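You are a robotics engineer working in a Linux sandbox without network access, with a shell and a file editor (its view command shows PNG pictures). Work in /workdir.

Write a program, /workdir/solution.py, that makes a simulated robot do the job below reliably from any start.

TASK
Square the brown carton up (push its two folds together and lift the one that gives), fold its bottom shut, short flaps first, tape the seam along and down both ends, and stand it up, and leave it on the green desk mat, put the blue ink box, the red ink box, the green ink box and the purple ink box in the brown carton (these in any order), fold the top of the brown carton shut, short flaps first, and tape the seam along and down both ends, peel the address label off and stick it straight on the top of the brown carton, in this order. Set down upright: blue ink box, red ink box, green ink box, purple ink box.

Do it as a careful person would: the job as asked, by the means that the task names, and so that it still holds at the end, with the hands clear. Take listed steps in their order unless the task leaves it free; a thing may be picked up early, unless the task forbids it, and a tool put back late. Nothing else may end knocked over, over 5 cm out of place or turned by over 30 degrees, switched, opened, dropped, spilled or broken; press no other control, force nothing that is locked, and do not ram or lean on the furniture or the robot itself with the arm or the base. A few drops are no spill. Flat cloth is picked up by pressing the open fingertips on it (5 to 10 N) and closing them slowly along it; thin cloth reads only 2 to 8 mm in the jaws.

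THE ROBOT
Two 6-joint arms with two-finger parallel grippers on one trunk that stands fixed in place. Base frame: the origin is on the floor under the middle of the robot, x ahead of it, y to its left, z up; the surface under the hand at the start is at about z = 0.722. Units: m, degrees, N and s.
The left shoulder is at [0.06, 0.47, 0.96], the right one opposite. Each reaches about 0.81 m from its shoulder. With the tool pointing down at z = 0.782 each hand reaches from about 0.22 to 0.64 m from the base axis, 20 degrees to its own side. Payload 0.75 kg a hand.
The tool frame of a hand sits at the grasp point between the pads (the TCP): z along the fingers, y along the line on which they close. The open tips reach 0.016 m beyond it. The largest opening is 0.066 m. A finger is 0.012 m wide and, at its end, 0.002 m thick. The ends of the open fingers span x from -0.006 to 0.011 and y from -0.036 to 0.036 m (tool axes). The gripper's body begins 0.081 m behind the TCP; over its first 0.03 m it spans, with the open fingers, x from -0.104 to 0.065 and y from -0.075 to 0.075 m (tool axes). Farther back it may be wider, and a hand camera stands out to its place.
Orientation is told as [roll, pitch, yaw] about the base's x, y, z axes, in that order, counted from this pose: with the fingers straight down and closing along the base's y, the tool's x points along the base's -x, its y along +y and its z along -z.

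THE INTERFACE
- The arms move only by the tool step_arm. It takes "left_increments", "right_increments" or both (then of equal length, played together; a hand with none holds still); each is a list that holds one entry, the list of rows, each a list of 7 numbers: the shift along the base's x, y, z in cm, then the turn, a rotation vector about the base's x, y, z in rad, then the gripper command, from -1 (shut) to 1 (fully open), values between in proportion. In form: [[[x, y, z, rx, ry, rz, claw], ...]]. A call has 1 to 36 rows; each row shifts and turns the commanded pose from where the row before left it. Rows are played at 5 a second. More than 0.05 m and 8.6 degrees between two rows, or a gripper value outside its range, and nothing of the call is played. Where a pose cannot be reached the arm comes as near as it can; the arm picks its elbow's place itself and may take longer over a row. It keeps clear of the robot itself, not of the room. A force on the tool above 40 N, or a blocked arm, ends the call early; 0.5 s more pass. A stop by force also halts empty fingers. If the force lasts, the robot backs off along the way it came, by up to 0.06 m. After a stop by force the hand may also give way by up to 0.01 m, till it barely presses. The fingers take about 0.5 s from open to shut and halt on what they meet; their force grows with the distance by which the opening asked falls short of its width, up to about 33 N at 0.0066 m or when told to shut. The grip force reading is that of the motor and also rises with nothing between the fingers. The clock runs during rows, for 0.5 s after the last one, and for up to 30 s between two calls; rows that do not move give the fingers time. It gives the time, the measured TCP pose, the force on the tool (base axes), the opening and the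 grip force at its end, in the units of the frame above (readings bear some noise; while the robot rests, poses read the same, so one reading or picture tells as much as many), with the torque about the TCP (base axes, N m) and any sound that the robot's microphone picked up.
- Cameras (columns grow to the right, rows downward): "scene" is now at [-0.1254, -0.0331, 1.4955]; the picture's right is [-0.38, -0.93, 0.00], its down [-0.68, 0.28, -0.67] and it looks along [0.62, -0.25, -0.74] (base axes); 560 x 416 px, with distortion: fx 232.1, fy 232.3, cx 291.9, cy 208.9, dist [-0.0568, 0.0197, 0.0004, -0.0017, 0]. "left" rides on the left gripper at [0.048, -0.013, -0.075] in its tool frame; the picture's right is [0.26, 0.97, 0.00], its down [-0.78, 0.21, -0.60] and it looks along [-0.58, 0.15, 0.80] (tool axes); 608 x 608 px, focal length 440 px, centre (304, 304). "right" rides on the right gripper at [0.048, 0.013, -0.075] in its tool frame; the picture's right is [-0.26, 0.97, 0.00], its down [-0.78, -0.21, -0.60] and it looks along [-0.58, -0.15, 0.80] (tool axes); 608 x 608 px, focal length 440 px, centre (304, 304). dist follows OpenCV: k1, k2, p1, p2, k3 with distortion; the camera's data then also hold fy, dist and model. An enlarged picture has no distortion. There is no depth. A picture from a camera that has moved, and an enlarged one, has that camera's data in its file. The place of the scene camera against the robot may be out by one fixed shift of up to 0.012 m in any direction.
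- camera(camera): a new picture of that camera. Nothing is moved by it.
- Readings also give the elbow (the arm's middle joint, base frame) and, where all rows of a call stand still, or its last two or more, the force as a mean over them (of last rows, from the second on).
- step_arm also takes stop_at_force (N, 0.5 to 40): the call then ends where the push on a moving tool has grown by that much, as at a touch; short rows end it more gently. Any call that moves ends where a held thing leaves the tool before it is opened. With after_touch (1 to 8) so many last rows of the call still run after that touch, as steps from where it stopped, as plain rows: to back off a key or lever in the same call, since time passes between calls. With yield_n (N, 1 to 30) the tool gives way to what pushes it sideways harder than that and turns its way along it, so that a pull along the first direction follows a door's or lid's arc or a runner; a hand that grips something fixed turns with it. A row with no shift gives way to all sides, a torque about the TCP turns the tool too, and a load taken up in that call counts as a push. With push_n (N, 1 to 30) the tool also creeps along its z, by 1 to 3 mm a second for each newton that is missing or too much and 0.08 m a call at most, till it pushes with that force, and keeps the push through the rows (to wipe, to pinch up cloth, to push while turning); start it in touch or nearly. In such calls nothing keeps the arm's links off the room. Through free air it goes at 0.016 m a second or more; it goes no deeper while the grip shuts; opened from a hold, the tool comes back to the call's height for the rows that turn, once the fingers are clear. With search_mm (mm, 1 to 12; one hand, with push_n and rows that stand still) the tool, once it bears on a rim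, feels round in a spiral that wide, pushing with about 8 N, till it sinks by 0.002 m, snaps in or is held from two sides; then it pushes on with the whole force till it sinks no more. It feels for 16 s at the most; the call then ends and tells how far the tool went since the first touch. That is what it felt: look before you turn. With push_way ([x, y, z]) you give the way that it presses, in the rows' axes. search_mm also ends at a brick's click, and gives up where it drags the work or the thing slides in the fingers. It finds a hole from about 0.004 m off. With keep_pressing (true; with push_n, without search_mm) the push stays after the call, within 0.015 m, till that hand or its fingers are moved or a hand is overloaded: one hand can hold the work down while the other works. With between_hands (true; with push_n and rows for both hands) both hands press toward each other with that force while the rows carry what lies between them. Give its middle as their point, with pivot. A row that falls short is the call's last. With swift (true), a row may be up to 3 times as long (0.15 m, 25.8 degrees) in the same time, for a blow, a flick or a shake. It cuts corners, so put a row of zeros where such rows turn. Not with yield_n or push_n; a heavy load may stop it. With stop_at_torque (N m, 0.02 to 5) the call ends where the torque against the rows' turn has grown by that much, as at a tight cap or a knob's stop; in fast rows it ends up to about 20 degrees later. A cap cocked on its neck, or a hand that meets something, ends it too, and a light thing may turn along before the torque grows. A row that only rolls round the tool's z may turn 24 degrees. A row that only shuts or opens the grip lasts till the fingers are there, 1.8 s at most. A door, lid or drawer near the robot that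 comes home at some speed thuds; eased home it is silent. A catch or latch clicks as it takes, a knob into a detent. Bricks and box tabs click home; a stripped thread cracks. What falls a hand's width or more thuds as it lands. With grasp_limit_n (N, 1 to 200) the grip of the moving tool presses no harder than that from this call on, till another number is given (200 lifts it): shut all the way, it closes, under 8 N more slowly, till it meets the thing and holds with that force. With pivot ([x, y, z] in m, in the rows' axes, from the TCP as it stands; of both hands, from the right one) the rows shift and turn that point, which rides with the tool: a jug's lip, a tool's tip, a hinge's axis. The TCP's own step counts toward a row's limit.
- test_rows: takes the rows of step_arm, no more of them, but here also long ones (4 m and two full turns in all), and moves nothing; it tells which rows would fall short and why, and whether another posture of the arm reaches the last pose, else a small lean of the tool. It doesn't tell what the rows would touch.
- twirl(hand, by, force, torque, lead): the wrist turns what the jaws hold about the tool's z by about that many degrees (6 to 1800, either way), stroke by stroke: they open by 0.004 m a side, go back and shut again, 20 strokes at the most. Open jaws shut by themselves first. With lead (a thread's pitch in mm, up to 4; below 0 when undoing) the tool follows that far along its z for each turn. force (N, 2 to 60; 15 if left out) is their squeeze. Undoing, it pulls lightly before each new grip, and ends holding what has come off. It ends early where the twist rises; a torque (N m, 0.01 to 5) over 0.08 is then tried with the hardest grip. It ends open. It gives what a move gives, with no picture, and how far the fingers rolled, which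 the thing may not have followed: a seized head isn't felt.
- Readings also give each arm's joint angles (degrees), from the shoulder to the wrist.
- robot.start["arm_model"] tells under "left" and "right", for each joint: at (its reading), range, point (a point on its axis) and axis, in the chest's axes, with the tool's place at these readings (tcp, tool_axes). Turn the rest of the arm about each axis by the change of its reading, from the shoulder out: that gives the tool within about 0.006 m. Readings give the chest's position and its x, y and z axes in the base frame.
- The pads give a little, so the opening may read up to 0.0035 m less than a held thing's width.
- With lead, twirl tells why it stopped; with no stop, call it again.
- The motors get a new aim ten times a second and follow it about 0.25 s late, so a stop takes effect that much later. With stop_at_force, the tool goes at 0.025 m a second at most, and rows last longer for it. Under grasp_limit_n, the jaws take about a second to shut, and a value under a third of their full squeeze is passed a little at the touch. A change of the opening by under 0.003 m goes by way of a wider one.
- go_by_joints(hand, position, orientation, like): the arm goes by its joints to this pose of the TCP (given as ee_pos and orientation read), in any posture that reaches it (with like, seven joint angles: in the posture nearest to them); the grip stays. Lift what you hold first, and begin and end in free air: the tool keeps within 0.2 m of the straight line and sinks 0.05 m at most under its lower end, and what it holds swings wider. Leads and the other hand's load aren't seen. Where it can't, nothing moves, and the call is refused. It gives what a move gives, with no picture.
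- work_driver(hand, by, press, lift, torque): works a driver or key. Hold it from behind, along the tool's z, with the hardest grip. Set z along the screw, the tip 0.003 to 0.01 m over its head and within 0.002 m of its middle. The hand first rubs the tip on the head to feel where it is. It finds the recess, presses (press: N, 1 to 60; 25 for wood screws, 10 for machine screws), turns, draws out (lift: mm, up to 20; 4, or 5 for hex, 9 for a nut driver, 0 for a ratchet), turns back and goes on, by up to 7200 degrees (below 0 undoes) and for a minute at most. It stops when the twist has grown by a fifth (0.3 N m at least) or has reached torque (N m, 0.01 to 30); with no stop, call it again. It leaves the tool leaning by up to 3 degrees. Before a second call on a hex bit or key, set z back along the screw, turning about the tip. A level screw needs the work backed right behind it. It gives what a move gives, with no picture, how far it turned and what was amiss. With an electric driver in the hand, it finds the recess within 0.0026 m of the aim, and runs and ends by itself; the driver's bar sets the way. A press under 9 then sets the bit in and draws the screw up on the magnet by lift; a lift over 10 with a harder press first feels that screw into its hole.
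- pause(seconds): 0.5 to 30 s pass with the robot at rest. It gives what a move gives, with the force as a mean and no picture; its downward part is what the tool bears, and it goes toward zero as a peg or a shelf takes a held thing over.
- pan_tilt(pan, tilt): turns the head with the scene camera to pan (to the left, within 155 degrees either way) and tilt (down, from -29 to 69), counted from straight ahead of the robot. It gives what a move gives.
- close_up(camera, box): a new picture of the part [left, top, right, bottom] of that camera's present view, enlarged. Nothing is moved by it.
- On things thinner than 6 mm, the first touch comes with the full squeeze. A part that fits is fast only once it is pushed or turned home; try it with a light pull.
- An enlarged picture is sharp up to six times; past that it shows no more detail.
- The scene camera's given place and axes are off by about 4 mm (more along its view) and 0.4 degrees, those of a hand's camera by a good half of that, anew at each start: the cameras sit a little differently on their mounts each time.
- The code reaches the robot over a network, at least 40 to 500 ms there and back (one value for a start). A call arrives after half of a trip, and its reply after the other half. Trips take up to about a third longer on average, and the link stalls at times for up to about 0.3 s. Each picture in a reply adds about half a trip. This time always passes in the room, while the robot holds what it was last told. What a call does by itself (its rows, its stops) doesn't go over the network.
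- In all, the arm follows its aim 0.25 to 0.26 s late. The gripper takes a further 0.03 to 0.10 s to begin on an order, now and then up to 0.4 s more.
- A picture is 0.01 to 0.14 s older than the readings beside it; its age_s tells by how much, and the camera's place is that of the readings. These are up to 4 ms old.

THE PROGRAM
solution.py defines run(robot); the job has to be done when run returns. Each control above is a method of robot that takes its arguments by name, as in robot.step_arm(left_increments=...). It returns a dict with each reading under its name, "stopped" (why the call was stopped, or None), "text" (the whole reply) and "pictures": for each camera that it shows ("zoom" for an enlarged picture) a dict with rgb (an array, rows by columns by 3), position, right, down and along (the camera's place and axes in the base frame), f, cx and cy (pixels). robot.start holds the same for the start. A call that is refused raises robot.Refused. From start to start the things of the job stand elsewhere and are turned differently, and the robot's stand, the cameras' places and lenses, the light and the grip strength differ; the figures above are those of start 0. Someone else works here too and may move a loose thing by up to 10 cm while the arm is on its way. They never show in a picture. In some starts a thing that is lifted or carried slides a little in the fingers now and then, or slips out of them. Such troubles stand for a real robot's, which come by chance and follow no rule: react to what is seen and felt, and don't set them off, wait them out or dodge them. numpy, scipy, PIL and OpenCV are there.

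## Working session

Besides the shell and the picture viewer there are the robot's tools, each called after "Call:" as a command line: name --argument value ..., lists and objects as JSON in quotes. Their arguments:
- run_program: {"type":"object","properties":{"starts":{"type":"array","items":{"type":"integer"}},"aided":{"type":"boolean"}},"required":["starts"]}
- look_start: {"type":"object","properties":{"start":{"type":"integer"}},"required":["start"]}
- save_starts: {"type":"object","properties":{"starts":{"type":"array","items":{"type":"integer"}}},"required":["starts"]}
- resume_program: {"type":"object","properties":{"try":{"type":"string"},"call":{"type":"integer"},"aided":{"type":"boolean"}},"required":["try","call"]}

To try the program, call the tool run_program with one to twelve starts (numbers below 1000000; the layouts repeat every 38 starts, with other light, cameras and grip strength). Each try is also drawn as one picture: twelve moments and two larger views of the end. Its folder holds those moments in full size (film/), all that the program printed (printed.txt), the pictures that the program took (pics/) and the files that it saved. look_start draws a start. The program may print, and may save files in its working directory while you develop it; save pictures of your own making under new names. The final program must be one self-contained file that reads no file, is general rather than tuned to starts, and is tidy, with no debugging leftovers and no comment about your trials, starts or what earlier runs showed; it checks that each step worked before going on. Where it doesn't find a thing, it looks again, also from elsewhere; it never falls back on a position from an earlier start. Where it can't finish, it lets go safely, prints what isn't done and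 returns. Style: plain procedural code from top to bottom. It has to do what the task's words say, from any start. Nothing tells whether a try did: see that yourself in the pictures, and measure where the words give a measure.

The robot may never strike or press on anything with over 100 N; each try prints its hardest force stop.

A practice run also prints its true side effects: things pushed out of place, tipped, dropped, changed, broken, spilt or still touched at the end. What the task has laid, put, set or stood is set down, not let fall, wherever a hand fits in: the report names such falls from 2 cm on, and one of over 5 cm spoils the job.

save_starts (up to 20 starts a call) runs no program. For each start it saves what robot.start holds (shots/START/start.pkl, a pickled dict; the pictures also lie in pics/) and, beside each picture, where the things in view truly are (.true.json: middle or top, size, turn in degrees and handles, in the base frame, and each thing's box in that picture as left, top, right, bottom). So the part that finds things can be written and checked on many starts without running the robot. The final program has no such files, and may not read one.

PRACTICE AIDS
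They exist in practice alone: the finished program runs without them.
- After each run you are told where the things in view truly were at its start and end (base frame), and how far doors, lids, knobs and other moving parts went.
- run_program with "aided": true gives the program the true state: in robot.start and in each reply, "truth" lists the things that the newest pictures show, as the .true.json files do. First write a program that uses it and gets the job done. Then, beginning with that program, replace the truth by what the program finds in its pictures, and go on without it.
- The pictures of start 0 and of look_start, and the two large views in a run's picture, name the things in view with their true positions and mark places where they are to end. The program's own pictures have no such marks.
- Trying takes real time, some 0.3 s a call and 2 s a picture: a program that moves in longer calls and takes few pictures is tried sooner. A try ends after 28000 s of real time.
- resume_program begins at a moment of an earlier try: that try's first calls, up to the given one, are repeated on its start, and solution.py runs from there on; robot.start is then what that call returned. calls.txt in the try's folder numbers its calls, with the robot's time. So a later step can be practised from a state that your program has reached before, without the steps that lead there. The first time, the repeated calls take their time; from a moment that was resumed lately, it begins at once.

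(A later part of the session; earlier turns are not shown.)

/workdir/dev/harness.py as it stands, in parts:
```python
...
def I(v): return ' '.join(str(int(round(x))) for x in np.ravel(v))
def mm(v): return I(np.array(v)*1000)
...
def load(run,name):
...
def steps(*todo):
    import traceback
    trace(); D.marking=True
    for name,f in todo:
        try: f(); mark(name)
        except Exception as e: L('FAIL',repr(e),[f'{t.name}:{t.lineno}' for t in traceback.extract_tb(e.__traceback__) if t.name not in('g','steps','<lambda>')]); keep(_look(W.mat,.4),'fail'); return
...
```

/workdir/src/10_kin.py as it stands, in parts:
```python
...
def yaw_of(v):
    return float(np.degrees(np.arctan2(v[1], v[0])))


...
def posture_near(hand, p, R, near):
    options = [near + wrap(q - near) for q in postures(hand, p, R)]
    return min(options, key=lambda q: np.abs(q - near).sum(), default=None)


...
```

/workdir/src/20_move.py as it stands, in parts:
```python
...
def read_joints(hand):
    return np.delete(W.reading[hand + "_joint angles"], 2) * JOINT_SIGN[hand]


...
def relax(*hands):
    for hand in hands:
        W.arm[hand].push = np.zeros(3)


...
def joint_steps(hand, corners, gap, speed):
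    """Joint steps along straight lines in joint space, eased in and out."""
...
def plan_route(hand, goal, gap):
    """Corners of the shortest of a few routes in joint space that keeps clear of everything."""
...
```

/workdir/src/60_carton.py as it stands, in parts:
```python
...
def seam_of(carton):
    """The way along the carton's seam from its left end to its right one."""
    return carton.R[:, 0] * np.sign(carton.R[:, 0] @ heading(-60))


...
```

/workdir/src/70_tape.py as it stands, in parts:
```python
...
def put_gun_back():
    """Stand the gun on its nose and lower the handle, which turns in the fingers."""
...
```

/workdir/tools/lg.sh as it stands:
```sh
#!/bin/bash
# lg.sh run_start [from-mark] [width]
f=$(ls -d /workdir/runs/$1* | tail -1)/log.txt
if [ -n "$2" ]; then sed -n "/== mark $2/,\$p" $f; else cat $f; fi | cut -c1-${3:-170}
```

View /workdir/pics/m.png

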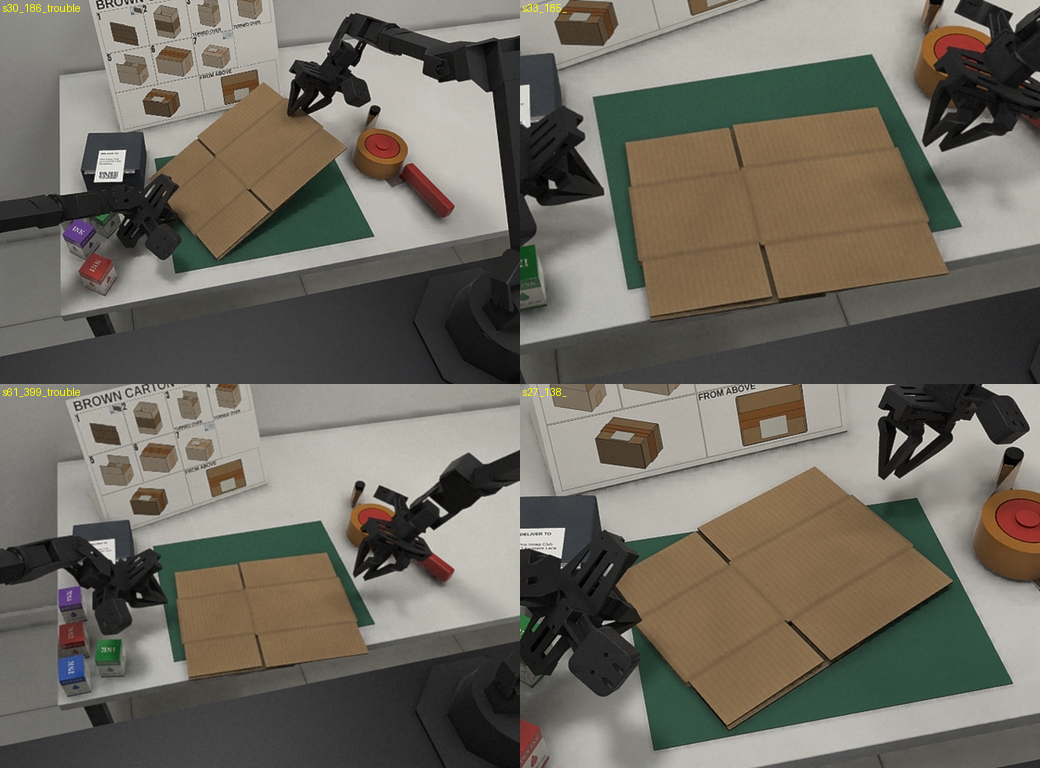

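```bash
cd /workdir && cat > tools/sq.py <<'E'
import glob,re,sys,numpy as np
for f in sorted(glob.glob('/workdir/runs/0*/log.txt')):
    if f.split('/')[-2][:3]<(sys.argv[1] if len(sys.argv)>1 else '057'): continue
    ch=c=g=None;st=''
    for l in open(f):
        if 'choose path_to_folds' in l: ch=re.sub(r' r[\d.]+| \ds','',l.split('folds ')[1].strip()); g=None
        elif 'choose' in l and 'ink' not in l: ch=None
        elif ' ground ' in l and ch: g=l.split()[0]; gg=l.split('ground ')[1].strip(); c0=c; st=''
        elif 'stopped in' in l: st+=l.split('): ')[1][4:12]+' '
        elif ' carton ' in l and l[0].isdigit() and l.split()[1]=='carton':
            c=l.split()
            if g:
                x,y,a=map(float,c0[2:5]); r=np.hypot(x+242*np.cos(np.radians(a))-60,y+242*np.sin(np.radians(a))+470)
                print(f.split('/')[-2][:11],*c0[2:5],'r%d'%r,ch,gg,'n',int(c[0])-int(g),'->',re.findall(r'skew \S+',l),st); g=None
E
python3 tools/sq.py; tools/lg.sh 065_start57 survey 130 | grep -E '^3[4-9][0-9] ' | head -20
```

```text
057_start0 387 -137 -93 r327 l(45,90,0) r(25,90,0) {'l': 2.3, 'r': 0.6} n 33 -> ['skew 90/89'] 
057_start21 378 -194 -59 r447 l(49,-90,12) r(25,90,-15) {'l': 3.3, 'r': 2.4} n 27 -> ['skew 93/92'] 
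057_start34 452 -185 -93 r381 l(49,90,12) r(30,90,0) {'l': 1.3, 'r': 1.5} n 24 -> ['skew 89/87'] 
057_start8 352 -145 -86 r319 l(49,90,12) r(30,90,0) {'l': 3.1, 'r': 2.2} n 30 -> ['skew 91/89'] 
064_start44 388 -78 -92 r353 l(45,-90,0) r(30,90,0) {'l': 2.0, 'r': 2.0} n 27 -> ['skew 89/89'] 
064_start46 355 -143 -87 r319 l(49,90,12) r(30,90,0) {'l': 2.2, 'r': 1.6} n 24 -> ['skew 90/89'] 
064_start52 366 -78 -82 r372 l(45,-90,0) r(30,90,-15) {'l': 3.1, 'r': 0.8} n 33 -> ['skew 92/92'] 
064_start59 376 -149 -91 r321 l(41,90,0) r(30,90,0) {'l': 1.6, 'r': 2.3} n 24 -> ['skew 91/90'] force on 
064_start72 445 -177 -94 r371 l(49,-90,12) r(30,90,0) {'l': 1.7, 'r': 2.4} n 27 -> ['skew 88/87'] 
065_start39 383 -30 -91 r375 l(41,-90,0) r(30,90,0) {'l': 3.1, 'r': 1.4} n 24 -> ['skew 88/88'] 
065_start40 399 -78 -92 r363 l(41,-90,0) r(30,90,0) {'l': 1.6, 'r': 1.1} n 27 -> ['skew 88/89'] 
065_start42 484 -160 -66 r529 l(41,90,0) r(25,-90,0) {'l': 1.3, 'r': 2.5} n 17 -> ['skew 2/2'] arm was  
065_start42 487 -160 -64 r541 l(41,90,0) r(30,-90,-15) {'l': 1.5, 'r': 2.8} n 30 -> [] held thi 
065_start42 488 -164 -65 r537 l(41,90,0) r(25,-90,0) {'l': 2.1, 'r': 1.8} n 16 -> ['skew 2/2'] arm was  
065_start42 490 -169 -65 r538 l(41,90,0) r(25,-90,0) {'l': 2.5, 'r': 2.0} n 13 -> ['skew 2/2'] arm was  
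065_start42 491 -177 -64 r542 l(41,90,0) r(25,-90,-15) {'l': 1.9, 'r': 2.4} n 19 -> ['skew 2/2'] arm was  
065_start42 493 -184 -63 r547 l(41,90,0) r(25,-90,-15) {'l': 2.1, 'r': 2.0} n 10 -> ['skew 2/2'] arm was  
065_start42 495 -183 -62 r553 l(41,90,0) r(25,-90,-28) {'l': 2.3, 'r': 1.9} n 13 -> ['skew 2/2'] arm was  
065_start42 498 -185 -61 r560 l(41,90,0) r(25,-90,-28) {'l': 1.5, 'r': 2.2} n 13 -> ['skew 2/2'] arm was  
065_start42 474 -156 -63 r533 l(41,-90,0) r(25,-90,0) {'l': 2.0, 'r': 2.0} n 10 -> ['skew 2/2'] arm was  
065_start42 475 -157 -61 r541 l(41,-90,0) r(30,-90,-15) {'l': 1.7, 'r': 2.6} n 16 -> ['skew 2/2'] arm was  
065_start42 479 -158 -59 r553 l(41,-90,0) r(25,-90,-15) {'l': 1.5, 'r': 2.1} n 16 -> ['skew 2/2'] arm was  
065_start42 480 -158 -58 r558 l(49,90,12) r(25,-90,-28) {'l': 2.0, 'r': 3.0} n 13 -> ['skew 2/2'] arm was  
065_start42 480 -158 -57 r562 l(49,90,12) r(25,-90,-28) {'l': 2.0, 'r': 2.7} n 10 -> ['skew 2/2'] arm was  
065_start42 481 -160 -56 r566 l(49,90,12) r(25,-90,-28) {'l': 2.2, 'r': 2.2} n 13 -> ['skew 2/2'] arm was  
065_start49 435 -170 -92 r371 l(49,-90,12) r(30,90,0) {'l': 3.1, 'r': 1.9} n 24 -> ['skew 89/88'] 
065_start50 359 -31 -93 r347 l(45,-90,0) r(30,90,0) {'l': 2.0, 'r': 1.2} n 24 -> ['skew 86/87'] 
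065_start57 400 -165 -93 r333 l(45,90,0) r(30,90,0) {'l': 3.5, 'r': 0.9} n 30 -> ['skew 2/2'] force on 
065_start57 399 -163 -91 r341 l(45,90,0) r(30,90,0) {'l': 3.6, 'r': 0.8} n 33 -> ['skew 2/2'] force on 
065_start64 385 -175 -93 r316 l(41,90,0) r(30,90,0) {'l': 2.7, 'r': 1.6} n 27 -> ['skew 90/90'] 
065_start67 420 -183 -96 r337 l(49,-90,12) r(30,90,0) {'l': 3.4, 'r': 2.1} n 24 -> ['skew 90/88'] 
341 red ink box 386 130 751 err -2 1 0 y-1 tilt0
345 carton 400 -170 -94 err 1 -1 0 y0.1 t0 skew 2/2 flaps 0 0 0 0 / 0 - 0 0 (0 - 0 0) q 98 1 1 x1
345 choose path_to_folds l(41,90,0) r1.00 r(30,90,0) r1.00 0s
348 carton 401 -169 -94 err 1 0 0 y0.0 t0 skew 2/2 flaps 0 0 0 0 / 0 - 0 0 (0 - 0 0) q 98 1 1 x1
348 choose path_to_folds l(45,90,0) r0.45 r(30,90,0) r1.00 0s
348 choose path_to_ink l(0,0,0.066) r1.00 0s
351 red ink box 386 130 751 err -2 1 0 y-0 tilt0
355 choose set_ink_down l(383 131 751,180,0.085) r0.93 0s
365 red ink box 383 130 751 err -2 1 0 y-1 tilt0
369 carton 400 -170 -94 err 1 -2 0 y0.0 t0 skew 2/2 flaps 0 0 0 0 / 0 - 0 0 (0 - 0 0) q 98 1 1 x1
369 choose path_to_folds l(41,90,0) r1.00 r(30,90,0) r1.00 0s
372 carton 400 -169 -94 err 1 0 0 y0.0 t0 skew 2/2 flaps 0 0 0 0 / 0 - 0 0 (0 - 0 0) q 98 1 1 x1
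372 choose path_to_folds l(45,90,0) r0.45 r(30,90,0) r1.00 0s
372 choose path_to_ink l(0,0,0.066) r0.97 0s
375 red ink box 383 130 751 err -2 1 0 y-1 tilt0
380 choose set_ink_down l(383 131 751,180,0.085) r0.93 0s
392 red ink box 385 128 751 err -2 1 0 y0 tilt0
395 carton 400 -170 -94 err 1 -1 0 y0.1 t0 skew 2/2 flaps 0 0 0 0 / 0 - 0 0 (0 - 0 0) q 99 1 1 x1
395 choose path_to_folds l(41,90,0) r1.00 r(30,90,0) r1.00 0s
398 carton 401 -169 -94 err 1 0 0 y0.0 t0 skew 2/2 flaps 0 0 0 0 / 0 - 0 0 (0 - 0 0) q 98 1 1 x1
```

```bash
cd /workdir && tools/lg.sh 065_start67 long 230 | grep -v 'ink box.*err' | head -75
```

```text
== mark long call 280 t 505.4
284 carton 448 -109 -37 no truth q 92 2 0 x1
285 red tape gun 529 -571 749 
289 choose hold_flaps_shut l(50,0) r1.00 0s
291 carton 449 -108 -35 err 3 -1 -1 y1.7 t0 skew 88/89 flaps 94 53 96 46 / 88 49 88 52 (- 0 - -) q 84 2 1 x1
295 bear 0 0 0
296 tape l e -1 -2 3 F 5 -10 30 | r e 0 1 3 F 2 0 -1 | 445 -107 848 y-37 up 0 0 -90 s88.8 90 90 90 90
296 choose path_to_gun r(22,0) r1.00 0s
298 red tape gun 529 -571 749 err 0 1 0 y-0 tilt0
303 choose lay_tape r(-5,55) r1.00 0s
306 orange aside -7 q 0.51
312 bear -5 4 0
   roller -8 -5 -61 tilt 1 grip -44 -18 -20 b49 tw7 gap 23.7/23N
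313 tape l e -1 -1 3 F 0 0 28 | r e 2 -2 3 F 19 1 -3 | 445 -107 848 y-37 up 0 0 -90 s88.8 90 90 90 90
  !! 314 step_arm heard: rip, rip
   roller -8 -3 -6 tilt 3 grip -45 -18 -20 b48 tw9 gap 24.4/23N
315 tape l e -1 -1 3 F -1 0 28 | r e -3 5 4 F -8 -8 -10 | 445 -107 848 y-37 up 0 0 -90 s88.8 90 90 90 90
  !! 317 step_arm heard: rip
317 bear 0 0 0
   roller 16 7 14 tilt 1 grip -46 -17 -22 b47 tw-0 gap 21.8/22N
318 tape l e -1 -1 2 F 0 -1 29 | r e 0 -1 1 F 10 4 4 | 445 -107 848 y-37 up 0 0 -90 s88.8 90 90 90 90
  !! 320 step_arm heard: rip
320 bear 0 0 0
   roller 34 9 13 tilt 0 grip -47 -17 -22 b46 tw-1 gap 21.8/23N
321 tape l e -1 -1 2 F 0 -1 28 | r e 0 -1 2 F 10 4 5 | 445 -107 848 y-37 up 0 0 -90 s88.8 90 90 90 90
  !! 322 step_arm heard: rip
   roller 51 12 14 tilt 0 grip -45 -18 -22 b46 tw-1 gap 21.8/23N
323 tape l e -1 -1 2 F 0 1 28 | r e 2 -4 1 F 10 4 6 | 445 -107 848 y-37 up 0 0 -90 s88.8 90 90 90 90
327 bear 0 0 0
   roller 51 11 13 tilt 0 grip -47 -18 -22 b46 tw-1 gap 21.8/22N
328 tape l e 0 0 0 F 5 1 3 | r e 1 -3 3 F 9 4 7 | 445 -107 848 y-37 up 0 0 -90 s88.8 90 90 90 90
  !! 329 step_arm heard: rip, rip, rip, rip
  !! 330 step_arm heard: rip
   roller 197 11 10 tilt 58 grip -46 -16 -24 b46 tw6 gap 23.4/23N
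331 tape l e -2 0 0 F 3 0 1 | r e 0 1 -5 F 0 -10 0 | 444 -104 850 y-37 up 1 1 -88 s88.8 90 90 90 90
331 choose hold_carton_down l(0.11,70,65) r1.00 0s
334 bear 0 0 0
  !! 336 step_arm heard: snap, rip
337 bear 4 -3 0
   roller 228 16 -33 tilt 46 grip -50 -14 -25 b43 tw-10 gap 24.1/23N
338 tape l e 0 1 4 F 5 -3 28 | r e 1 2 6 F -5 16 -4 | 445 -107 848 y-37 up 0 0 -90 s88.8 90 90 90 90
  !! 339 step_arm heard: rip
   roller 229 20 -72 tilt 45 grip -51 -13 -26 b42 tw-10 gap 24.5/23N
340 tape l e 1 1 4 F 4 -3 26 | r e 3 1 4 F -6 4 -1 | 445 -107 848 y-37 up 0 0 -90 s88.8 91 90 91 90
345 choose put_gun_back r(32,0) r1.00 0s
  !! 346 step_arm right hand out of reach, approached as far as the arm can: row 24 (row 24: the arm can't take that pose from this posture; short by 0.011 m and 3.0 degrees) / heard: snap
  !! 347 step_arm right hand out of reach, approached as far as the arm can: row 1 (row 1: the arm can't take that pose from this posture; short by 0.025 m and 4.0 degrees)
TROUBLE 348 Stuck('the right arm cannot get to where it is needed') ['tape_bottom:18', 'tape_seam:213', 'put_gun_back:60', 'go_to_start:76', 'travel:284', 'go_by_joints:300']
351 choose put_gun_back r(32,0) r1.00 0s
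  !! 352 step_arm right hand out of reach, approached as far as the arm can: row 11 (row 11: joint 6 at its end (1 is at the shoulder); short by 0.015 m and 5.0 degrees)
356 carton 447 -108 -36 no truth q 83 2 0 x1
359 red tape gun 457 -989 749 err 207 -377 -347 y-31 tilt57
363 choose hold_flaps_shut l(50,0) r1.00 0s
365 carton 446 -108 -35 err 1 -1 -1 y2.0 t0 skew 88/89 flaps 90 100 90 89 / 91 90 91 90 (- - - -) q 79 2 0 x1
368 bear 0 0 0
   roller 49 458 80 tilt -33 grip -50 -17 -23 b47 tw-6 gap 22.7/20N
369 tape l e -3 -3 3 F 3 -5 30 | r e 0 0 -2 F 2 -1 -3 | 444 -110 848 y-37 up 0 0 -90 s88.8 91 90 91 90
369 choose path_to_gun None 0s
   why r (22,0)reach (12,0)reach (32,0)reach (0,0)reach (22,5)reach (12,5)reach (32,5)reach (0,5)reach (22,-5)reach (12,-5)reach (32,-5)reach (0,-5)reach (22,10)reach (12,10)reach
TROUBLE 369 Stuck('there is no room to take the tape gun') ['tape_bottom:18', 'tape_seam:208', 'take_gun:27', 'get_ready:86']
373 choose put_gun_back r(32,0) r1.00 0s
378 red tape gun 534 -570 749 err -1 1 0 y-1 tilt0
380 carton 447 -109 -36 no truth q 82 3 0 x1
381 red tape gun 535 -571 749 
385 choose hold_flaps_shut l(50,0) r1.00 0s
387 carton 447 -109 -35 err 2 0 -1 y2.1 t0 skew 88/89 flaps 89 -18 92 87 / 91 90 91 90 (- 2 - -) q 79 2 1 x1
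390 bear 0 0 0
391 tape l e -1 -2 2 F 3 -8 29 | r e -1 -1 3 F 1 -1 0 | 444 -110 848 y-37 up 0 0 -90 s88.8 91 90 91 90
391 choose path_to_gun r(22,0) r1.00 0s
393 red tape gun 535 -570 749 err 0 1 0 y-1 tilt0
399 choose lay_tape r(-5,55) r1.00 0s
402 orange aside -6 q 0.52
408 bear -11 8 0
   roller -9 1 -63 tilt 3 grip -43 -19 -20 b48 tw9 gap 24.4/23N
409 tape l e 0 -1 3 F -2 3 27 | r e 0 -1 1 F 16 1 -4 | 445 -110 848 y-37 up 0 0 -90 s88.8 91 90 91 90
```

```bash
cd /workdir && ls runs/065_start67*/ | grep -E '_3[345][0-9]_.*pkl'; grep -E '^(34[0-9]|35[0-5]) ' runs/065_start67*/calls.txt; cat > /tmp/w67.py <<'E'
exec(open('/workdir/dev/harness.py').read())
for n in (340,349,356):
    load('065_start67',n); a=W.arm['right']; print(n,'q',I(a.q),'read',I(read_joints('right')),'gunhome',mm(W.gun_home.p),yaw_of(W.gun_home.R[:,0]))
load('065_start67',340); a=W.arm['right']; relax(*HANDS); W.arm['left'].q=PARKED['left']
p=a.p-.02*seam_of(W.carton)+.1*Z; a.q=posture_near('right',p,a.R,a.q); a.p=p
def gts(ways):
    q=ways['right'].steps[0][0]; r=plan_route('right',q,0); print([I(x) for x in r])
    for i,(x,_) in enumerate(joint_steps('right',r,0,.18),1): print(i,I(x),end=' | ')
    raise SystemExit
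go_to_start=gts
put_gun_back()
E
python3 /tmp/w67.py; echo; grep -h "out of reach\|robot's body" runs/06[45]*/log.txt | cut -c1-210
```

```text
s63_331_tape.pkl
s64_338_tape.pkl
s65_340_tape.pkl
s66_349_trouble.pkl
s67_356_.pkl
s68_357_.pkl
s69_358_.pkl
s70_359_.pkl
340 626.2 s close_up
341 627.3 s step_arm
342 628.9 s step_arm
343 629.9 s step_arm
344 631.0 s step_arm
345 636.4 s step_arm
346 642.3 s step_arm
347 643.1 s step_arm
348 643.2 s close_up
349 644.1 s step_arm
350 647.0 s step_arm
351 650.1 s step_arm
352 657.1 s step_arm
353 658.1 s go_by_joints
354 658.1 s close_up
355 659.4 s close_up
340 q 88 29 84 -72 68 40 read 88 28 84 -73 68 40 gunhome 528 -569 749 18.375521791172503
349 q 18 -2 107 -97 1 -54 read 18 -2 107 -97 1 -54 gunhome 528 -569 749 18.375521791172503
356 q -35 -20 95 0 95 0 read -35 -20 95 0 95 0 gunhome 528 -569 749 18.375521791172503
['90 26 69 -66 77 23', '-26 -19 130 -136 -48 -82', '-26 17 116 -136 -32 -82']
1 88 25 70 -67 75 22 | 2 85 24 71 -70 72 18 | 3 81 22 73 -72 68 15 | 4 78 21 75 -74 65 12 | 5 74 20 77 -76 62 9 | 6 70 18 79 -78 58 5 | 7 67 17 81 -80 55 2 | 8 63 15 83 -82 51 -1 | 9 60 14 85 -85 48 -4 | 10 56 13 87 -87 45 -7 | 11 52 11 88 -89 41 -11 | 12 49 10 90 -91 38 -14 | 13 45 9 92 -93 34 -17 | 14 42 7 94 -95 31 -20 | 15 38 6 96 -97 28 -24 | 16 35 4 98 -100 24 -27 | 17 31 3 100 -102 21 -30 | 18 27 2 102 -104 17 -33 | 19 24 0 104 -106 14 -37 | 20 20 -1 105 -108 11 -40 | 21 18 -2 106 -109 9 -42 | 22 18 -2 106 -109 7 -42 | 23 18 -2 106 -109 2 -42 | 24 18 -2 106 -109 -2 -42 | 25 18 -2 106 -109 -7 -42 | 26 18 -2 106 -109 -9 -42 | 27 16 -3 107 -110 -11 -43 | 28 12 -4 110 -113 -14 -47 | 29 8 -6 112 -115 -18 -51 | 30 4 -7 114 -118 -21 -54 | 31 0 -9 116 -120 -25 -58 | 32 -4 -11 118 -122 -28 -62 | 33 -8 -12 120 -125 -32 -65 | 34 -12 -14 122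 -127 -35 -69 | 35 -16 -15 124 -130 -39 -73 | 36 -20 -17 127 -132 -42 -76 | 37 -24 -18 129 -135 -46 -80 | 38 -26 -19 130 -136 -48 -82 | 39 -26 -17 129 -136 -46 -82 | 40 -26 -11 127 -136 -44 -82 | 41 -26 -6 125 -136 -42 -82 | 42 -26 -1 123 -136 -40 -82 | 43 -26 4 121 -136 -37 -82 | 44 -26 9 119 -136 -35 -82 | 45 -26 15 117 -136 -33 -82 | 46 -26 17 116 -136 -32 -82 | 
  !! 698 step_arm right hand out of reach, approached as far as the arm can: row 3 (row 3: the arm would meet the robot's body; short by 0.008 m and 0.0 degrees)
FAIL Stuck('a place is out of reach') ['pack_inks:69', 'pack_ink:60', 'set_ink_down:91', 'move:112', 'move_both:107']
  !! 167 step_arm left hand out of reach, approached as far as the arm can: row 30 (row 30: the arm can't take that pose from this posture; short by 0.007 m and 2.0 degrees)
  !! 202 step_arm right hand out of reach, approached as far as the arm can: row 18 (row 18: the arm can't take that pose from this posture; short by 0.013 m and 3.0 degrees)
  !! 384 step_arm right hand out of reach, approached as far as the arm can: row 23 (row 23: the arm can't take that pose from this posture; short by 0.008 m and 2.0 degrees) / heard: snap
  !! 193 step_arm right hand out of reach, approached as far as the arm can: row 22 (row 22: the arm can't take that pose from this posture; short by 0.004 m and 1.0 degrees)
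  !! 194 step_arm right hand out of reach, approached as far as the arm can: row 1 (row 1: the arm can't take that pose from this posture; short by 0.017 m and 5.0 degrees)
  !! 340 step_arm right hand out of reach, approached as far as the arm can: row 28 (row 28: the arm can't take that pose from this posture; short by 0.014 m and 4.0 degrees)
  !! 118 step_arm left hand out of reach, approached as far as the arm can: row 1 (row 1: the arm would meet the robot's body; short by 0.004 m and 0.0 degrees)
  !! 126 step_arm left hand out of reach, approached as far as the arm can: row 3 (row 3: the arm would meet the robot's body; short by 0.012 m and 0.0 degrees)
  !! 127 step_arm left hand out of reach, approached as far as the arm can: row 1 (row 1: the arm would meet the robot's body; short by 0.007 m and 0.0 degrees)
  !! 135 step_arm left hand out of reach, approached as far as the arm can: row 3 (row 3: the arm would meet the robot's body; short by 0.005 m and 0.0 degrees)
  !! 136 step_arm left hand out of reach, approached as far as the arm can: row 1 (row 1: the arm would meet the robot's body; short by 0.007 m and 0.0 degrees)
  !! 220 step_arm left hand out of reach, approached as far as the arm can: row 15 (row 15: the arm can't take that pose from this posture; short by 0.004 m and 1.0 degrees)
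  !! 301 step_arm left hand out of reach, approached as far as the arm can: row 15 (row 15: the arm can't take that pose from this posture; short by 0.013 m and 4.0 degrees)
  !! 122 step_arm left hand out of reach, approached as far as the arm can: row 2 (row 2: the arm would meet the robot's body; short by 0.015 m and 0.0 degrees)
  !! 123 step_arm left hand out of reach, approached as far as the arm can: row 1 (row 1: the arm would meet the robot's body; short by 0.009 m and 1.0 degrees)
  !! 346 step_arm right hand out of reach, approached as far as the arm can: row 24 (row 24: the arm can't take that pose from this posture; short by 0.011 m and 3.0 degrees) / heard: snap
  !! 347 step_arm right hand out of reach, approached as far as the arm can: row 1 (row 1: the arm can't take that pose from this posture; short by 0.025 m and 4.0 degrees)
  !! 352 step_arm right hand out of reach, approached as far as the arm can: row 11 (row 11: joint 6 at its end (1 is at the shoulder); short by 0.015 m and 5.0 degrees)
```

```bash
cd /workdir && grep -B2 -A2 "robot's body" runs/065_start50*/log.txt runs/065_start64*/log.txt runs/064*/log.txt -h | cut -c1-110; for s in 39 50 64; do tools/lg.sh 065_start$s pack 165 | sed '/TROUBLE\|mark long2/q' | head -48 | grep -v 'tape gun'; done
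```

```text
113 choose push_flat_carton None 1s
116 carton 344 -16 -88 err 1 0 0 y0.0 t0 skew 2/2 flaps 0 0 0 0 / - 0 0 0 (- 0 0 0) q 89 0 0 x1
  !! 118 step_arm left hand out of reach, approached as far as the arm can: row 1 (row 1: the arm would meet t
119 ground {'l': 13.2}
122 carton 343 -17 -88 err 0 0 0 y0.3 t0 skew 2/2 flaps 0 0 0 0 / - 0 0 0 (- 0 0 0) q 89 0 0 x1
--
122 choose push_flat_carton None 1s
125 carton 345 -16 -89 err 2 0 0 y-0.4 t0 skew 2/2 flaps 0 0 0 0 / - 0 0 0 (- 0 0 0) q 90 0 0 x1
  !! 126 step_arm left hand out of reach, approached as far as the arm can: row 3 (row 3: the arm would meet t
  !! 127 step_arm left hand out of reach, approached as far as the arm can: row 1 (row 1: the arm would meet t
128 ground {'l': 27.8}
131 carton 343 -17 -88 err 0 0 0 y0.3 t0 skew 2/2 flaps 0 0 0 0 / - 0 0 0 (- 0 0 0) q 91 0 0 x1
--
131 choose push_flat_carton None 1s
134 carton 345 -16 -89 err 2 0 0 y-0.4 t0 skew 2/2 flaps 0 0 0 0 / - 0 0 0 (- 0 0 0) q 90 0 0 x1
  !! 135 step_arm left hand out of reach, approached as far as the arm can: row 3 (row 3: the arm would meet t
  !! 136 step_arm left hand out of reach, approached as far as the arm can: row 1 (row 1: the arm would meet t
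137 ground {'l': 19.8}
140 carton 343 -17 -88 err 0 0 0 y0.3 t0 skew 2/2 flaps 0 0 0 0 / - 0 0 0 (- 0 0 0) q 90 0 0 x1
--
118 choose push_flat_carton r(248 -106 722,960 -279 0,0.015,38,-90) r0.14 0s
121 carton 372 -163 -92 err 2 0 0 y-0.4 t0 skew 2/2 flaps 0 0 0 0 / - 0 0 0 (- 0 0 0) q 93 0 2 x1
  !! 122 step_arm left hand out of reach, approached as far as the arm can: row 2 (row 2: the arm would meet t
  !! 123 step_arm left hand out of reach, approached as far as the arm can: row 1 (row 1: the arm would meet t
124 ground {'l': 48.3}
127 carton 371 -163 -91 err 1 0 0 y-0.0 t0 skew 2/2 flaps 0 0 0 0 / - 0 0 0 (- 0 0 0) q 94 1 1 x1
--
692 choose path_to_ink r(1,0,0.066) r0.89 0s
695 blue ink box 243 92 751 err -2 2 0 y0 tilt0
  !! 698 step_arm right hand out of reach, approached as far as the arm can: row 3 (row 3: the arm would meet 
701 carton 390 -113 -40 err 2 1 2 y-0.2 t0 skew 88/89 flaps -48 -73 -57 -67 / - -69 -56 - (- 90 90 90) q 62 2 
701 choose set_ink_down r(375 -67 760,50.4,0.17) r0.55 0s
== mark pack call 724 t 1667.4
726 carton 423 -120 -35 no truth q 84 3 1 x1
727 choose bend_flaps l(35,0,-1) r1.00 r(12,-20,-1) r1.00 1s
730 carton 424 -120 -35 err 6 0 2 y-0.1 t0 skew 88/88 flaps -61 -73 -56 -69 / -52 -68 -56 - (90 - 90 -) q 77 2 1 x1
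738 flaps l e -2 -1 1 F -4 10 0 | r e 0 -1 2 F 12 4 -2 | 418 -120 779 y-35 up 0 0 90 s88.0 -50 -68 -38 -65
740 flaps l e -3 -1 -2 F -5 10 0 | r e 5 -7 2 F 14 3 0 | 418 -121 779 y-35 up 0 0 90 s88.0 -35 -68 -24 -65
742 flaps l e -2 0 -1 F -7 11 0 | r e -1 -1 -3 F 12 3 0 | 418 -121 779 y-35 up 0 0 90 s88.0 -6 -68 -8 -65
744 flaps l e -1 0 -1 F -6 12 0 | r e 1 -2 -1 F 12 4 -2 | 418 -121 779 y-35 up 0 0 90 s88.0 10 -68 10 -65
746 flaps l e -1 0 -1 F -7 11 1 | r e 4 -3 3 F 10 2 -1 | 418 -121 779 y-35 up 0 0 90 s88.0 22 -68 26 -65
748 flaps l e -1 -1 0 F -6 11 2 | r e 6 -5 4 F 10 3 2 | 418 -121 779 y-35 up 0 0 90 s88.0 38 -68 41 -65
750 flaps l e -2 0 -1 F -7 13 2 | r e 4 -3 3 F 2 -1 8 | 418 -121 779 y-35 up 0 0 90 s88.0 64 -68 54 -65
752 flaps l e -1 -2 0 F -6 9 4 | r e 3 -3 -1 F 2 0 8 | 418 -121 779 y-35 up 0 0 90 s88.0 92 -68 69 -65
754 flaps l e -2 -2 -1 F -6 10 5 | r e 1 -2 1 F 2 1 7 | 418 -121 779 y-35 up 0 0 90 s88.0 112 -68 84 -65
756 flaps l e -1 -1 0 F -4 4 5 | r e -4 0 -3 F -8 -2 5 | 418 -121 779 y-35 up 0 0 90 s88.0 131 -68 98 -
758 flaps l e 4 3 0 F -4 10 3 | r e -4 5 3 F -12 -2 6 | 418 -121 779 y-35 up 0 0 90 s88.0 142 -68 111 -
761 flaps l e 1 2 -2 F -5 11 4 | r e -4 9 7 F -8 -1 13 | 421 -121 779 y-33 up 0 0 90 s88.0 142 -68 122 -
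766 carton 424 -120 -33 err 3 1 2 y-0.1 t0 skew 88/88 flaps 84 -73 81 -69 / 86 -68 74 -65 (90 - - 90) q 86 3 0 x1
== mark short2 call 767 t 1756.3
767 choose pin_short_flap l(62,0) r0.77 0s
771 carton 424 -120 -33 err 3 2 2 y-0.1 t0 skew 88/88 flaps 84 -73 81 -69 / 86 -68 74 -65 (- 90 90 -) q 70 2 0 x1
779 flaps l e 0 0 -2 F -6 11 27 | r e 0 2 0 F 2 -1 1 | 421 -122 779 y-33 up 0 0 90 s88.0 86 -68 111 -65
779 choose bend_flaps r(50,20,1) r1.00 0s
787 flaps l e 0 -1 -3 F -4 8 25 | r e 0 -2 0 F -3 -3 -4 | 421 -122 779 y-33 up 0 0 90 s88.0 86 -68 111 -49
789 flaps l e 0 -1 -3 F -3 7 26 | r e 0 -3 -2 F -1 -2 -6 | 422 -122 779 y-33 up 0 0 90 s88.0 86 -68 111 -33
791 flaps l e 0 -1 -2 F -3 7 26 | r e -2 -3 -2 F -5 -3 0 | 421 -122 779 y-33 up 0 0 90 s88.0 86 -68 111 -17
793 flaps l e 0 -1 -2 F -4 7 24 | r e 0 -3 -3 F -7 -5 -1 | 421 -122 779 y-33 up 0 0 90 s88.0 86 -68 111 2
795 flaps l e 0 -1 -2 F -3 6 24 | r e 0 -2 -2 F -8 -6 0 | 422 -122 779 y-33 up 0 0 90 s88.0 86 -68 111 22
797 flaps l e 0 -1 -3 F -2 4 24 | r e 0 -3 -3 F -8 -5 3 | 422 -122 779 y-33 up 0 0 90 s88.1 88 -68 111 40
799 flaps l e 0 -1 -3 F -1 5 24 | r e 0 -3 -2 F -9 -6 4 | 422 -122 779 y-33 up 0 0 90 s88.1 88 -68 111 58
801 flaps l e 0 -1 -3 F -2 4 24 | r e 0 -3 -1 F -5 -5 5 | 422 -122 779 y-33 up 0 0 90 s88.1 89 -68 111 74
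803 flaps l e 0 -2 -2 F -2 4 24 | r e 0 0 1 F -5 -3 5 | 422 -122 779 y-33 up 0 0 90 s88.1 90 -68 111 90
805 flaps l e 0 -2 -2 F -1 5 24 | r e 0 0 0 F -5 -2 4 | 422 -122 779 y-33 up 0 0 90 s88.1 90 -68 111 90
808 choose bend_flaps l(50,20,1) r1.00 0s
815 flaps l e 4 4 -2 F 2 0 -4 | r e 0 -2 -1 F 0 1 19 | 422 -122 779 y-33 up 0 0 90 s88.1 92 -64 90 90
817 flaps l e 4 1 5 F 12 -5 -4 | r e 0 -2 -1 F 0 2 19 | 422 -122 779 y-33 up 0 0 90 s88.1 92 -41 90 90
819 flaps l e 4 3 -2 F 2 2 -3 | r e 0 -2 -1 F -1 1 19 | 422 -122 779 y-33 up 0 0 90 s88.1 92 -29 90 90
821 flaps l e 2 1 1 F -2 5 0 | r e 0 -2 -1 F 0 1 19 | 422 -122 779 y-33 up 0 0 90 s88.1 92 -10 90 90
823 flaps l e 6 4 0 F -4 7 3 | r e 0 -2 -1 F 0 1 19 | 422 -122 779 y-33 up 0 0 90 s88.1 92 0 90 90
825 flaps l e 7 6 -7 F -7 11 2 | r e 0 -2 -1 F 0 2 18 | 422 -122 779 y-33 up 0 0 90 s88.1 92 20 90 90
827 flaps l e 1 1 0 F -7 12 2 | r e -1 -2 -1 F 0 2 21 | 422 -122 779 y-33 up 0 0 90 s88.1 92 45 90 90
829 flaps l e 0 0 3 F -6 13 4 | r e -1 -2 -1 F 0 2 19 | 422 -122 779 y-33 up 0 0 90 s88.1 92 61 90 90
831 flaps l e 0 0 1 F -2 6 6 | r e -1 -2 -1 F -1 2 19 | 422 -122 779 y-33 up 0 0 90 s88.1 92 82 90 90
834 flaps l e -11 -8 1 F -3 2 7 | r e -1 -2 -1 F 0 2 18 | 422 -122 779 y-33 up 0 0 90 s88.1 92 90 90 90
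838 carton 425 -125 -32 err 3 -2 2 y0.7 t0 skew 90/88 flaps 84 40 81 44 / 88 44 88 46 (- - - 90) q 86 4 0 x2
838 choose bend_flaps l(50,20,1) r1.00 r(50,20,1) r1.00 0s
841 carton 424 -124 -33 err 2 -2 2 y0.3 t0 skew 88/88 flaps 84 40 81 44 / 88 44 88 46 (- 90 - -) q 85 4 1 x2
847 flaps l e 4 2 2 F -8 10 2 | r e 2 -1 2 F -5 -4 3 | 422 -123 779 y-33 up 0 0 90 s88.1 89 55 88 59
== mark pack call 725 t 1526.1
727 carton 412 -121 -34 no truth q 84 3 2 x1
728 choose bend_flaps l(35,0,-1) r1.00 r(22,-20,-1) r0.95 1s
731 carton 410 -120 -35 err 2 0 2 y-0.0 t0 skew 88/90 flaps -62 -65 -55 -66 / -52 -68 -54 -64 (90 - 90 -) q 77 3 2 x1
739 flaps l e -3 -1 -1 F -4 8 0 | r e 2 -2 1 F 14 4 -2 | 408 -120 779 y-35 up 0 0 90 s89.6 -51 -68 -40 -64
741 flaps l e -3 -1 -1 F -4 10 2 | r e 6 -7 2 F 14 3 0 | 407 -120 779 y-35 up 0 0 90 s89.6 -35 -68 -24 -64
743 flaps l e -1 -1 -1 F -6 10 0 | r e 4 -5 -1 F 13 3 -1 | 407 -120 779 y-35 up 0 0 90 s89.6 -12 -68 -7 -64
745 flaps l e 1 0 0 F -4 12 1 | r e 3 -5 -1 F 14 5 -2 | 407 -120 779 y-35 up 0 0 90 s89.6 3 -68 10 -64
747 flaps l e 1 1 -1 F -5 12 0 | r e 2 -4 0 F 11 4 -1 | 407 -120 779 y-35 up 0 0 90 s89.6 25 -68 24 -64
749 flaps l e -1 0 1 F -6 13 1 | r e 3 -3 2 F 11 2 1 | 407 -120 779 y-35 up 0 0 90 s89.6 42 -68 36 -64
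751 flaps l e -1 0 1 F -5 11 4 | r e 6 -4 7 F 2 -2 8 | 407 -120 779 y-35 up 0 0 90 s89.6 58 -68 51 -64
753 flaps l e -1 -1 -1 F -4 13 4 | r e 3 -2 2 F 2 1 7 | 408 -121 779 y-35 up 0 0 90 s89.7 88 -68 68 -64
755 flaps l e -1 -1 1 F -4 11 5 | r e 3 -2 1 F 1 1 6 | 408 -121 779 y-35 up 0 0 90 s89.7 112 -68 80 -64
757 flaps l e 0 -3 3 F 1 -1 5 | r e 0 -2 -1 F -11 -4 6 | 408 -121 779 y-35 up 0 0 90 s89.7 132 - 93 -64
759 flaps l e 0 1 1 F -3 10 5 | r e 1 4 6 F -2 6 4 | 412 -122 779 y-34 up 0 0 90 s89.7 138 -68 111 -
762 flaps l e 1 1 -1 F -3 9 2 | r e 0 6 9 F 1 5 5 | 413 -123 779 y-33 up 0 0 90 s89.6 141 - 123 -
767 carton 415 -121 -33 err 1 1 2 y0.2 t0 skew 90/90 flaps 82 -65 76 -66 / 85 -68 74 -64 (90 - - 90) q 85 3 2 x1
== mark short2 call 768 t 1607.8
768 choose pin_short_flap l(62,0) r0.90 0s
771 carton 413 -121 -33 err 0 2 2 y0.1 t0 skew 88/90 flaps 82 -65 76 -66 / 85 -68 74 -64 (- 90 90 -) q 69 2 2 x1
778 flaps l e -1 3 -3 F 0 0 22 | r e -2 0 0 F 2 -1 2 | 414 -123 779 y-34 up 0 0 90 s89.6 85 -68 111 -64
778 choose bend_flaps r(50,20,1) r1.00 0s
787 flaps l e -1 2 -3 F 0 0 24 | r e 2 -1 -1 F -1 0 -7 | 414 -123 779 y-34 up 0 0 90 s89.6 85 -68 112 -47
789 flaps l e -1 2 -3 F 0 2 23 | r e 1 0 1 F -1 -1 -8 | 414 -123 779 y-34 up 0 0 90 s89.6 85 -68 112 -30
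791 flaps l e 0 3 -3 F 0 1 23 | r e 0 4 5 F -7 -3 1 | 414 -123 779 y-34 up 0 0 90 s89.6 85 -68 112 -10
793 flaps l e 0 3 -3 F 0 0 22 | r e 0 0 -2 F -8 -5 0 | 414 -123 779 y-34 up 0 0 90 s89.6 85 -68 112 3
795 flaps l e 0 3 -3 F 0 1 22 | r e -1 1 3 F -8 -4 0 | 414 -123 779 y-34 up 0 0 90 s89.6 85 -68 112 20
797 flaps l e 0 3 -3 F 0 0 22 | r e 0 1 2 F -8 -5 2 | 414 -123 779 y-34 up 0 0 90 s89.6 86 -68 112 38
799 flaps l e 0 3 -3 F 1 -1 22 | r e 0 1 1 F -7 -6 5 | 414 -123 779 y-33 up 0 0 90 s89.6 87 -68 112 54
801 flaps l e 0 3 -3 F 2 0 23 | r e -1 0 1 F -8 -5 5 | 414 -123 779 y-34 up 0 0 90 s89.6 88 -68 112 71
803 flaps l e 0 2 -3 F 0 -1 22 | r e 0 1 0 F -6 -4 6 | 414 -123 779 y-33 up 0 0 90 s89.6 90 -68 112 90
805 flaps l e 0 2 -3 F 0 0 23 | r e 0 1 0 F -7 -4 5 | 414 -123 779 y-33 up 0 0 90 s89.6 90 -68 112 90
808 choose bend_flaps l(50,20,1) r1.00 0s
816 flaps l e 3 3 0 F 1 0 -5 | r e 3 1 -2 F -4 -3 21 | 414 -123 779 y-33 up 0 0 90 s89.6 97 -52 96 91
818 flaps l e 5 2 2 F 1 2 -4 | r e 3 1 -2 F -4 -2 21 | 414 -123 779 y-33 up 0 0 90 s89.6 97 -34 96 91
820 flaps l e 5 4 1 F 0 4 -5 | r e 3 1 -2 F -5 -2 21 | 414 -123 779 y-33 up 0 0 90 s89.6 97 -22 96 91
822 flaps l e 3 4 0 F -3 5 0 | r e 3 1 -2 F -3 -2 22 | 414 -123 779 y-33 up 0 0 90 s89.6 97 -5 96 91
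824 flaps l e 8 6 -4 F -7 9 2 | r e 3 1 -2 F -3 -2 21 | 414 -123 779 y-33 up 0 0 90 s89.6 97 9 96 91
826 flaps l e 9 7 -3 F -8 12 2 | r e 3 1 -2 F -4 -2 22 | 414 -123 779 y-33 up 0 0 90 s89.6 97 28 96 91
828 flaps l e 9 7 -1 F -5 13 3 | r e 3 1 -2 F -4 -2 21 | 414 -123 779 y-33 up 0 0 90 s89.6 97 46 96 91
830 flaps l e 9 6 0 F -7 16 5 | r e 3 1 -2 F -4 -4 21 | 414 -123 779 y-33 up 0 0 90 s89.6 97 68 96 91
832 flaps l e -9 -5 -2 F -7 9 6 | r e 3 1 -2 F -2 -1 21 | 414 -123 779 y-33 up 0 0 90 s89.6 97 91 96 91
834 flaps l e -16 -9 -1 F -8 9 6 | r e 3 1 -2 F -3 -2 21 | 414 -123 779 y-33 up 0 0 90 s89.6 97 91 96 91
838 carton 411 -123 -32 err -2 -1 2 y1.3 t0 skew 90/90 flaps 82 65 76 46 / 87 44 86 47 (- - - 90) q 85 5 3 x2
== mark long2 call 839 t 1720.3
== mark pack call 694 t 1631.5
696 carton 410 -166 -35 no truth q 85 2 2 x1
697 choose bend_flaps l(22,-20,-1) r1.00 r(22,-20,-1) r0.98 1s
700 carton 407 -164 -35 err 1 2 2 y-0.0 t0 skew 88/90 flaps -58 -72 -56 -67 / -52 -70 -55 -64 (90 - 90 -) q 72 2 3 x1
708 flaps l e -1 0 -2 F -5 10 0 | r e 1 -2 0 F 8 2 -2 | 406 -166 779 y-35 up 0 0 90 s89.7 -45 -70 -38 -64
710 flaps l e 0 1 0 F -6 11 -1 | r e 1 -4 0 F 13 1 0 | 406 -166 779 y-35 up 0 0 90 s89.7 -26 -70 -23 -64
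712 flaps l e 2 -1 0 F -6 12 0 | r e 2 -1 0 F 11 2 -1 | 406 -165 779 y-35 up 0 0 90 s89.7 -5 -70 -6 -64
714 flaps l e 0 0 0 F -8 12 -1 | r e 2 -3 -1 F 13 2 0 | 406 -166 779 y-35 up 0 0 90 s89.7 10 -70 9 -64
716 flaps l e 3 1 0 F -8 14 0 | r e 1 -1 1 F 12 1 0 | 406 -166 779 y-35 up 0 0 90 s89.7 30 -70 28 -64
718 flaps l e 2 2 -2 F -8 15 0 | r e 2 -2 2 F 10 1 2 | 406 -166 779 y-35 up 0 0 90 s89.7 47 -70 43 -64
720 flaps l e 1 0 1 F -9 16 1 | r e 3 -1 2 F 1 0 7 | 406 -166 779 y-35 up 0 0 90 s89.7 68 -70 56 -64
722 flaps l e 1 0 0 F -7 12 4 | r e 2 -1 0 F 2 2 7 | 406 -166 779 y-35 up 0 0 90 s89.7 92 -70 71 -64
724 flaps l e 2 -1 -1 F -8 13 4 | r e 1 -2 0 F 1 3 6 | 406 -166 779 y-35 up 0 0 90 s89.7 113 -70 87 -64
726 flaps l e 2 -2 3 F 2 -4 5 | r e 0 -1 -1 F -9 -2 4 | 406 -166 779 y-35 up 0 0 90 s89.7 132 -70 96 -
728 flaps l e 4 4 -4 F 4 -8 5 | r e 0 4 6 F 0 5 5 | 409 -166 779 y-34 up 0 0 90 s89.7 138 -70 120 -
731 flaps l e 6 2 -1 F 0 2 1 | r e -1 7 8 F -1 3 9 | 411 -168 779 y-33 up 0 0 90 s89.7 141 -70 123 -
736 carton 412 -166 -33 err 0 1 2 y0.2 t0 skew 89/90 flaps 82 -72 80 -67 / 85 -70 74 -64 (90 - - 90) q 86 3 1 x1
== mark short2 call 737 t 1722.1
737 choose pin_short_flap l(44,0) r1.00 0s
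741 carton 411 -166 -33 err -1 2 2 y-0.1 t0 skew 89/90 flaps 82 -72 80 -67 / 85 -70 74 -64 (- 90 90 -) q 62 2 1 x1
749 flaps l e 11 9 -14 F 4 -6 13 | r e -1 1 -1 F 1 -1 1 | 399 -159 799 y-33 up 12 0 78 s89.7 85 -70 123 -
749 choose bend_flaps r(50,0,1) r0.99 0s
755 flaps l e 11 10 -13 F 5 -4 14 | r e 0 0 -1 F 0 -2 -4 | 400 -159 798 y-33 up 12 0 78 s89.7 85 -70 123 -59
757 flaps l e 11 10 -13 F 5 -4 14 | r e 0 -1 0 F 0 -3 -5 | 401 -158 797 y-32 up 11 0 79 s89.7 85 -70 123 -42
759 flaps l e 11 10 -13 F 5 -3 14 | r e 0 0 1 F -4 -4 -1 | 401 -158 797 y-31 up 11 0 79 s89.7 85 -70 123 -27
761 flaps l e 11 12 -20 F 3 -3 6 | r e 0 -1 -3 F -5 -3 -1 | 397 -140 789 y-27 up 6 0 84 s89.7 85 -70 123 -24
763 flaps l e 7 16 -29 F 3 -1 9 | r e 1 -1 0 F -6 -5 -1 | 389 -125 779 y-24 up 0 0 90 s89.7 85 -69 123 -14
765 flaps l e 7 16 -29 F 3 -1 9 | r e 0 -1 0 F -6 -6 1 | 389 -124 779 y-24 up 0 0 90 s89.7 85 -69 123 1
767 flaps l e 7 16 -29 F 3 -1 9 | r e 0 1 0 F -5 -6 3 | 390 -124 779 y-24 up 0 0 90 s89.7 85 -69 123 21
769 flaps l e 7 16 -29 F 3 -2 7 | r e 1 1 2 F -5 -5 8 | 390 -124 779 y-24 up 0 0 90 s89.7 86 -69 123 44
771 flaps l e 7 16 -29 F 3 -3 8 | r e 1 3 4 F -3 -1 10 | 390 -124 779 y-24 up 0 0 90 s89.7 89 -69 123 73
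773 flaps l e 7 16 -29 F 3 -3 7 | r e 0 3 1 F -2 0 9 | 390 -124 779 y-24 up 0 0 90 s89.7 89 -69 123 77
776 choose bend_flaps l(50,35,1) r1.00 0s
781 flaps l e 1 0 0 F 1 -1 -5 | r e 0 2 -5 F -1 1 14 | 390 -124 779 y-24 up 0 0 90 s89.7 90 -73 90 90
783 flaps l e 0 0 0 F 1 0 -5 | r e 0 2 -4 F -1 1 14 | 390 -124 779 y-24 up 0 0 90 s89.7 90 -70 90 90
785 flaps l e 1 0 2 F -1 0 -4 | r e 0 2 -4 F 0 1 14 | 390 -124 779 y-24 up 0 0 90 s89.7 90 -70 90 90
787 flaps l e 3 2 2 F -7 7 1 | r e 0 2 -4 F 0 2 16 | 390 -124 779 y-24 up 0 0 90 s89.7 90 -70 90 90
789 flaps l e 3 2 -2 F -7 9 2 | r e 0 2 -4 F 0 1 14 | 390 -124 779 y-24 up 0 0 90 s89.7 90 -70 90 90
791 flaps l e 1 0 -1 F -8 10 2 | r e 0 2 -4 F 0 2 14 | 390 -124 779 y-24 up 0 0 90 s89.7 90 -70 90 90
793 flaps l e 1 0 1 F -8 10 2 | r e 0 2 -4 F 0 0 15 | 390 -124 779 y-24 up 0 0 90 s89.7 90 -70 90 90
795 flaps l e 1 1 1 F -6 10 3 | r e 0 2 -4 F 0 0 15 | 390 -124 779 y-24 up 0 0 90 s89.7 90 -70 90 90
797 flaps l e 1 0 3 F -6 10 5 | r e 0 2 -4 F 0 2 14 | 389 -124 779 y-24 up 0 0 90 s89.7 90 -70 90 90
799 flaps l e 1 -2 3 F -4 6 6 | r e 0 2 -4 F 0 1 14 | 390 -124 779 y-24 up 0 0 90 s89.7 90 -70 90 90
803 carton 388 -125 -22 err -1 0 2 y1.7 t0 skew 91/90 flaps 82 -66 80 44 / 86 -70 86 46 (- - - 90) q 87 2 2 x1
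803 choose bend_flaps l(50,0,1) r1.00 r(50,0,-1) r1.00 0s
806 carton 387 -124 -22 err -2 0 2 y1.7 t0 skew 90/90 flaps 82 -66 80 44 / 86 -70 86 46 (- - - -) q 87 2 1 x1
814 flaps l e 4 4 0 F 0 2 -5 | r e 0 -1 -2 F -5 -6 2 | 389 -124 779 y-24 up 0 0 90 s89.7 87 -45 86 49
```

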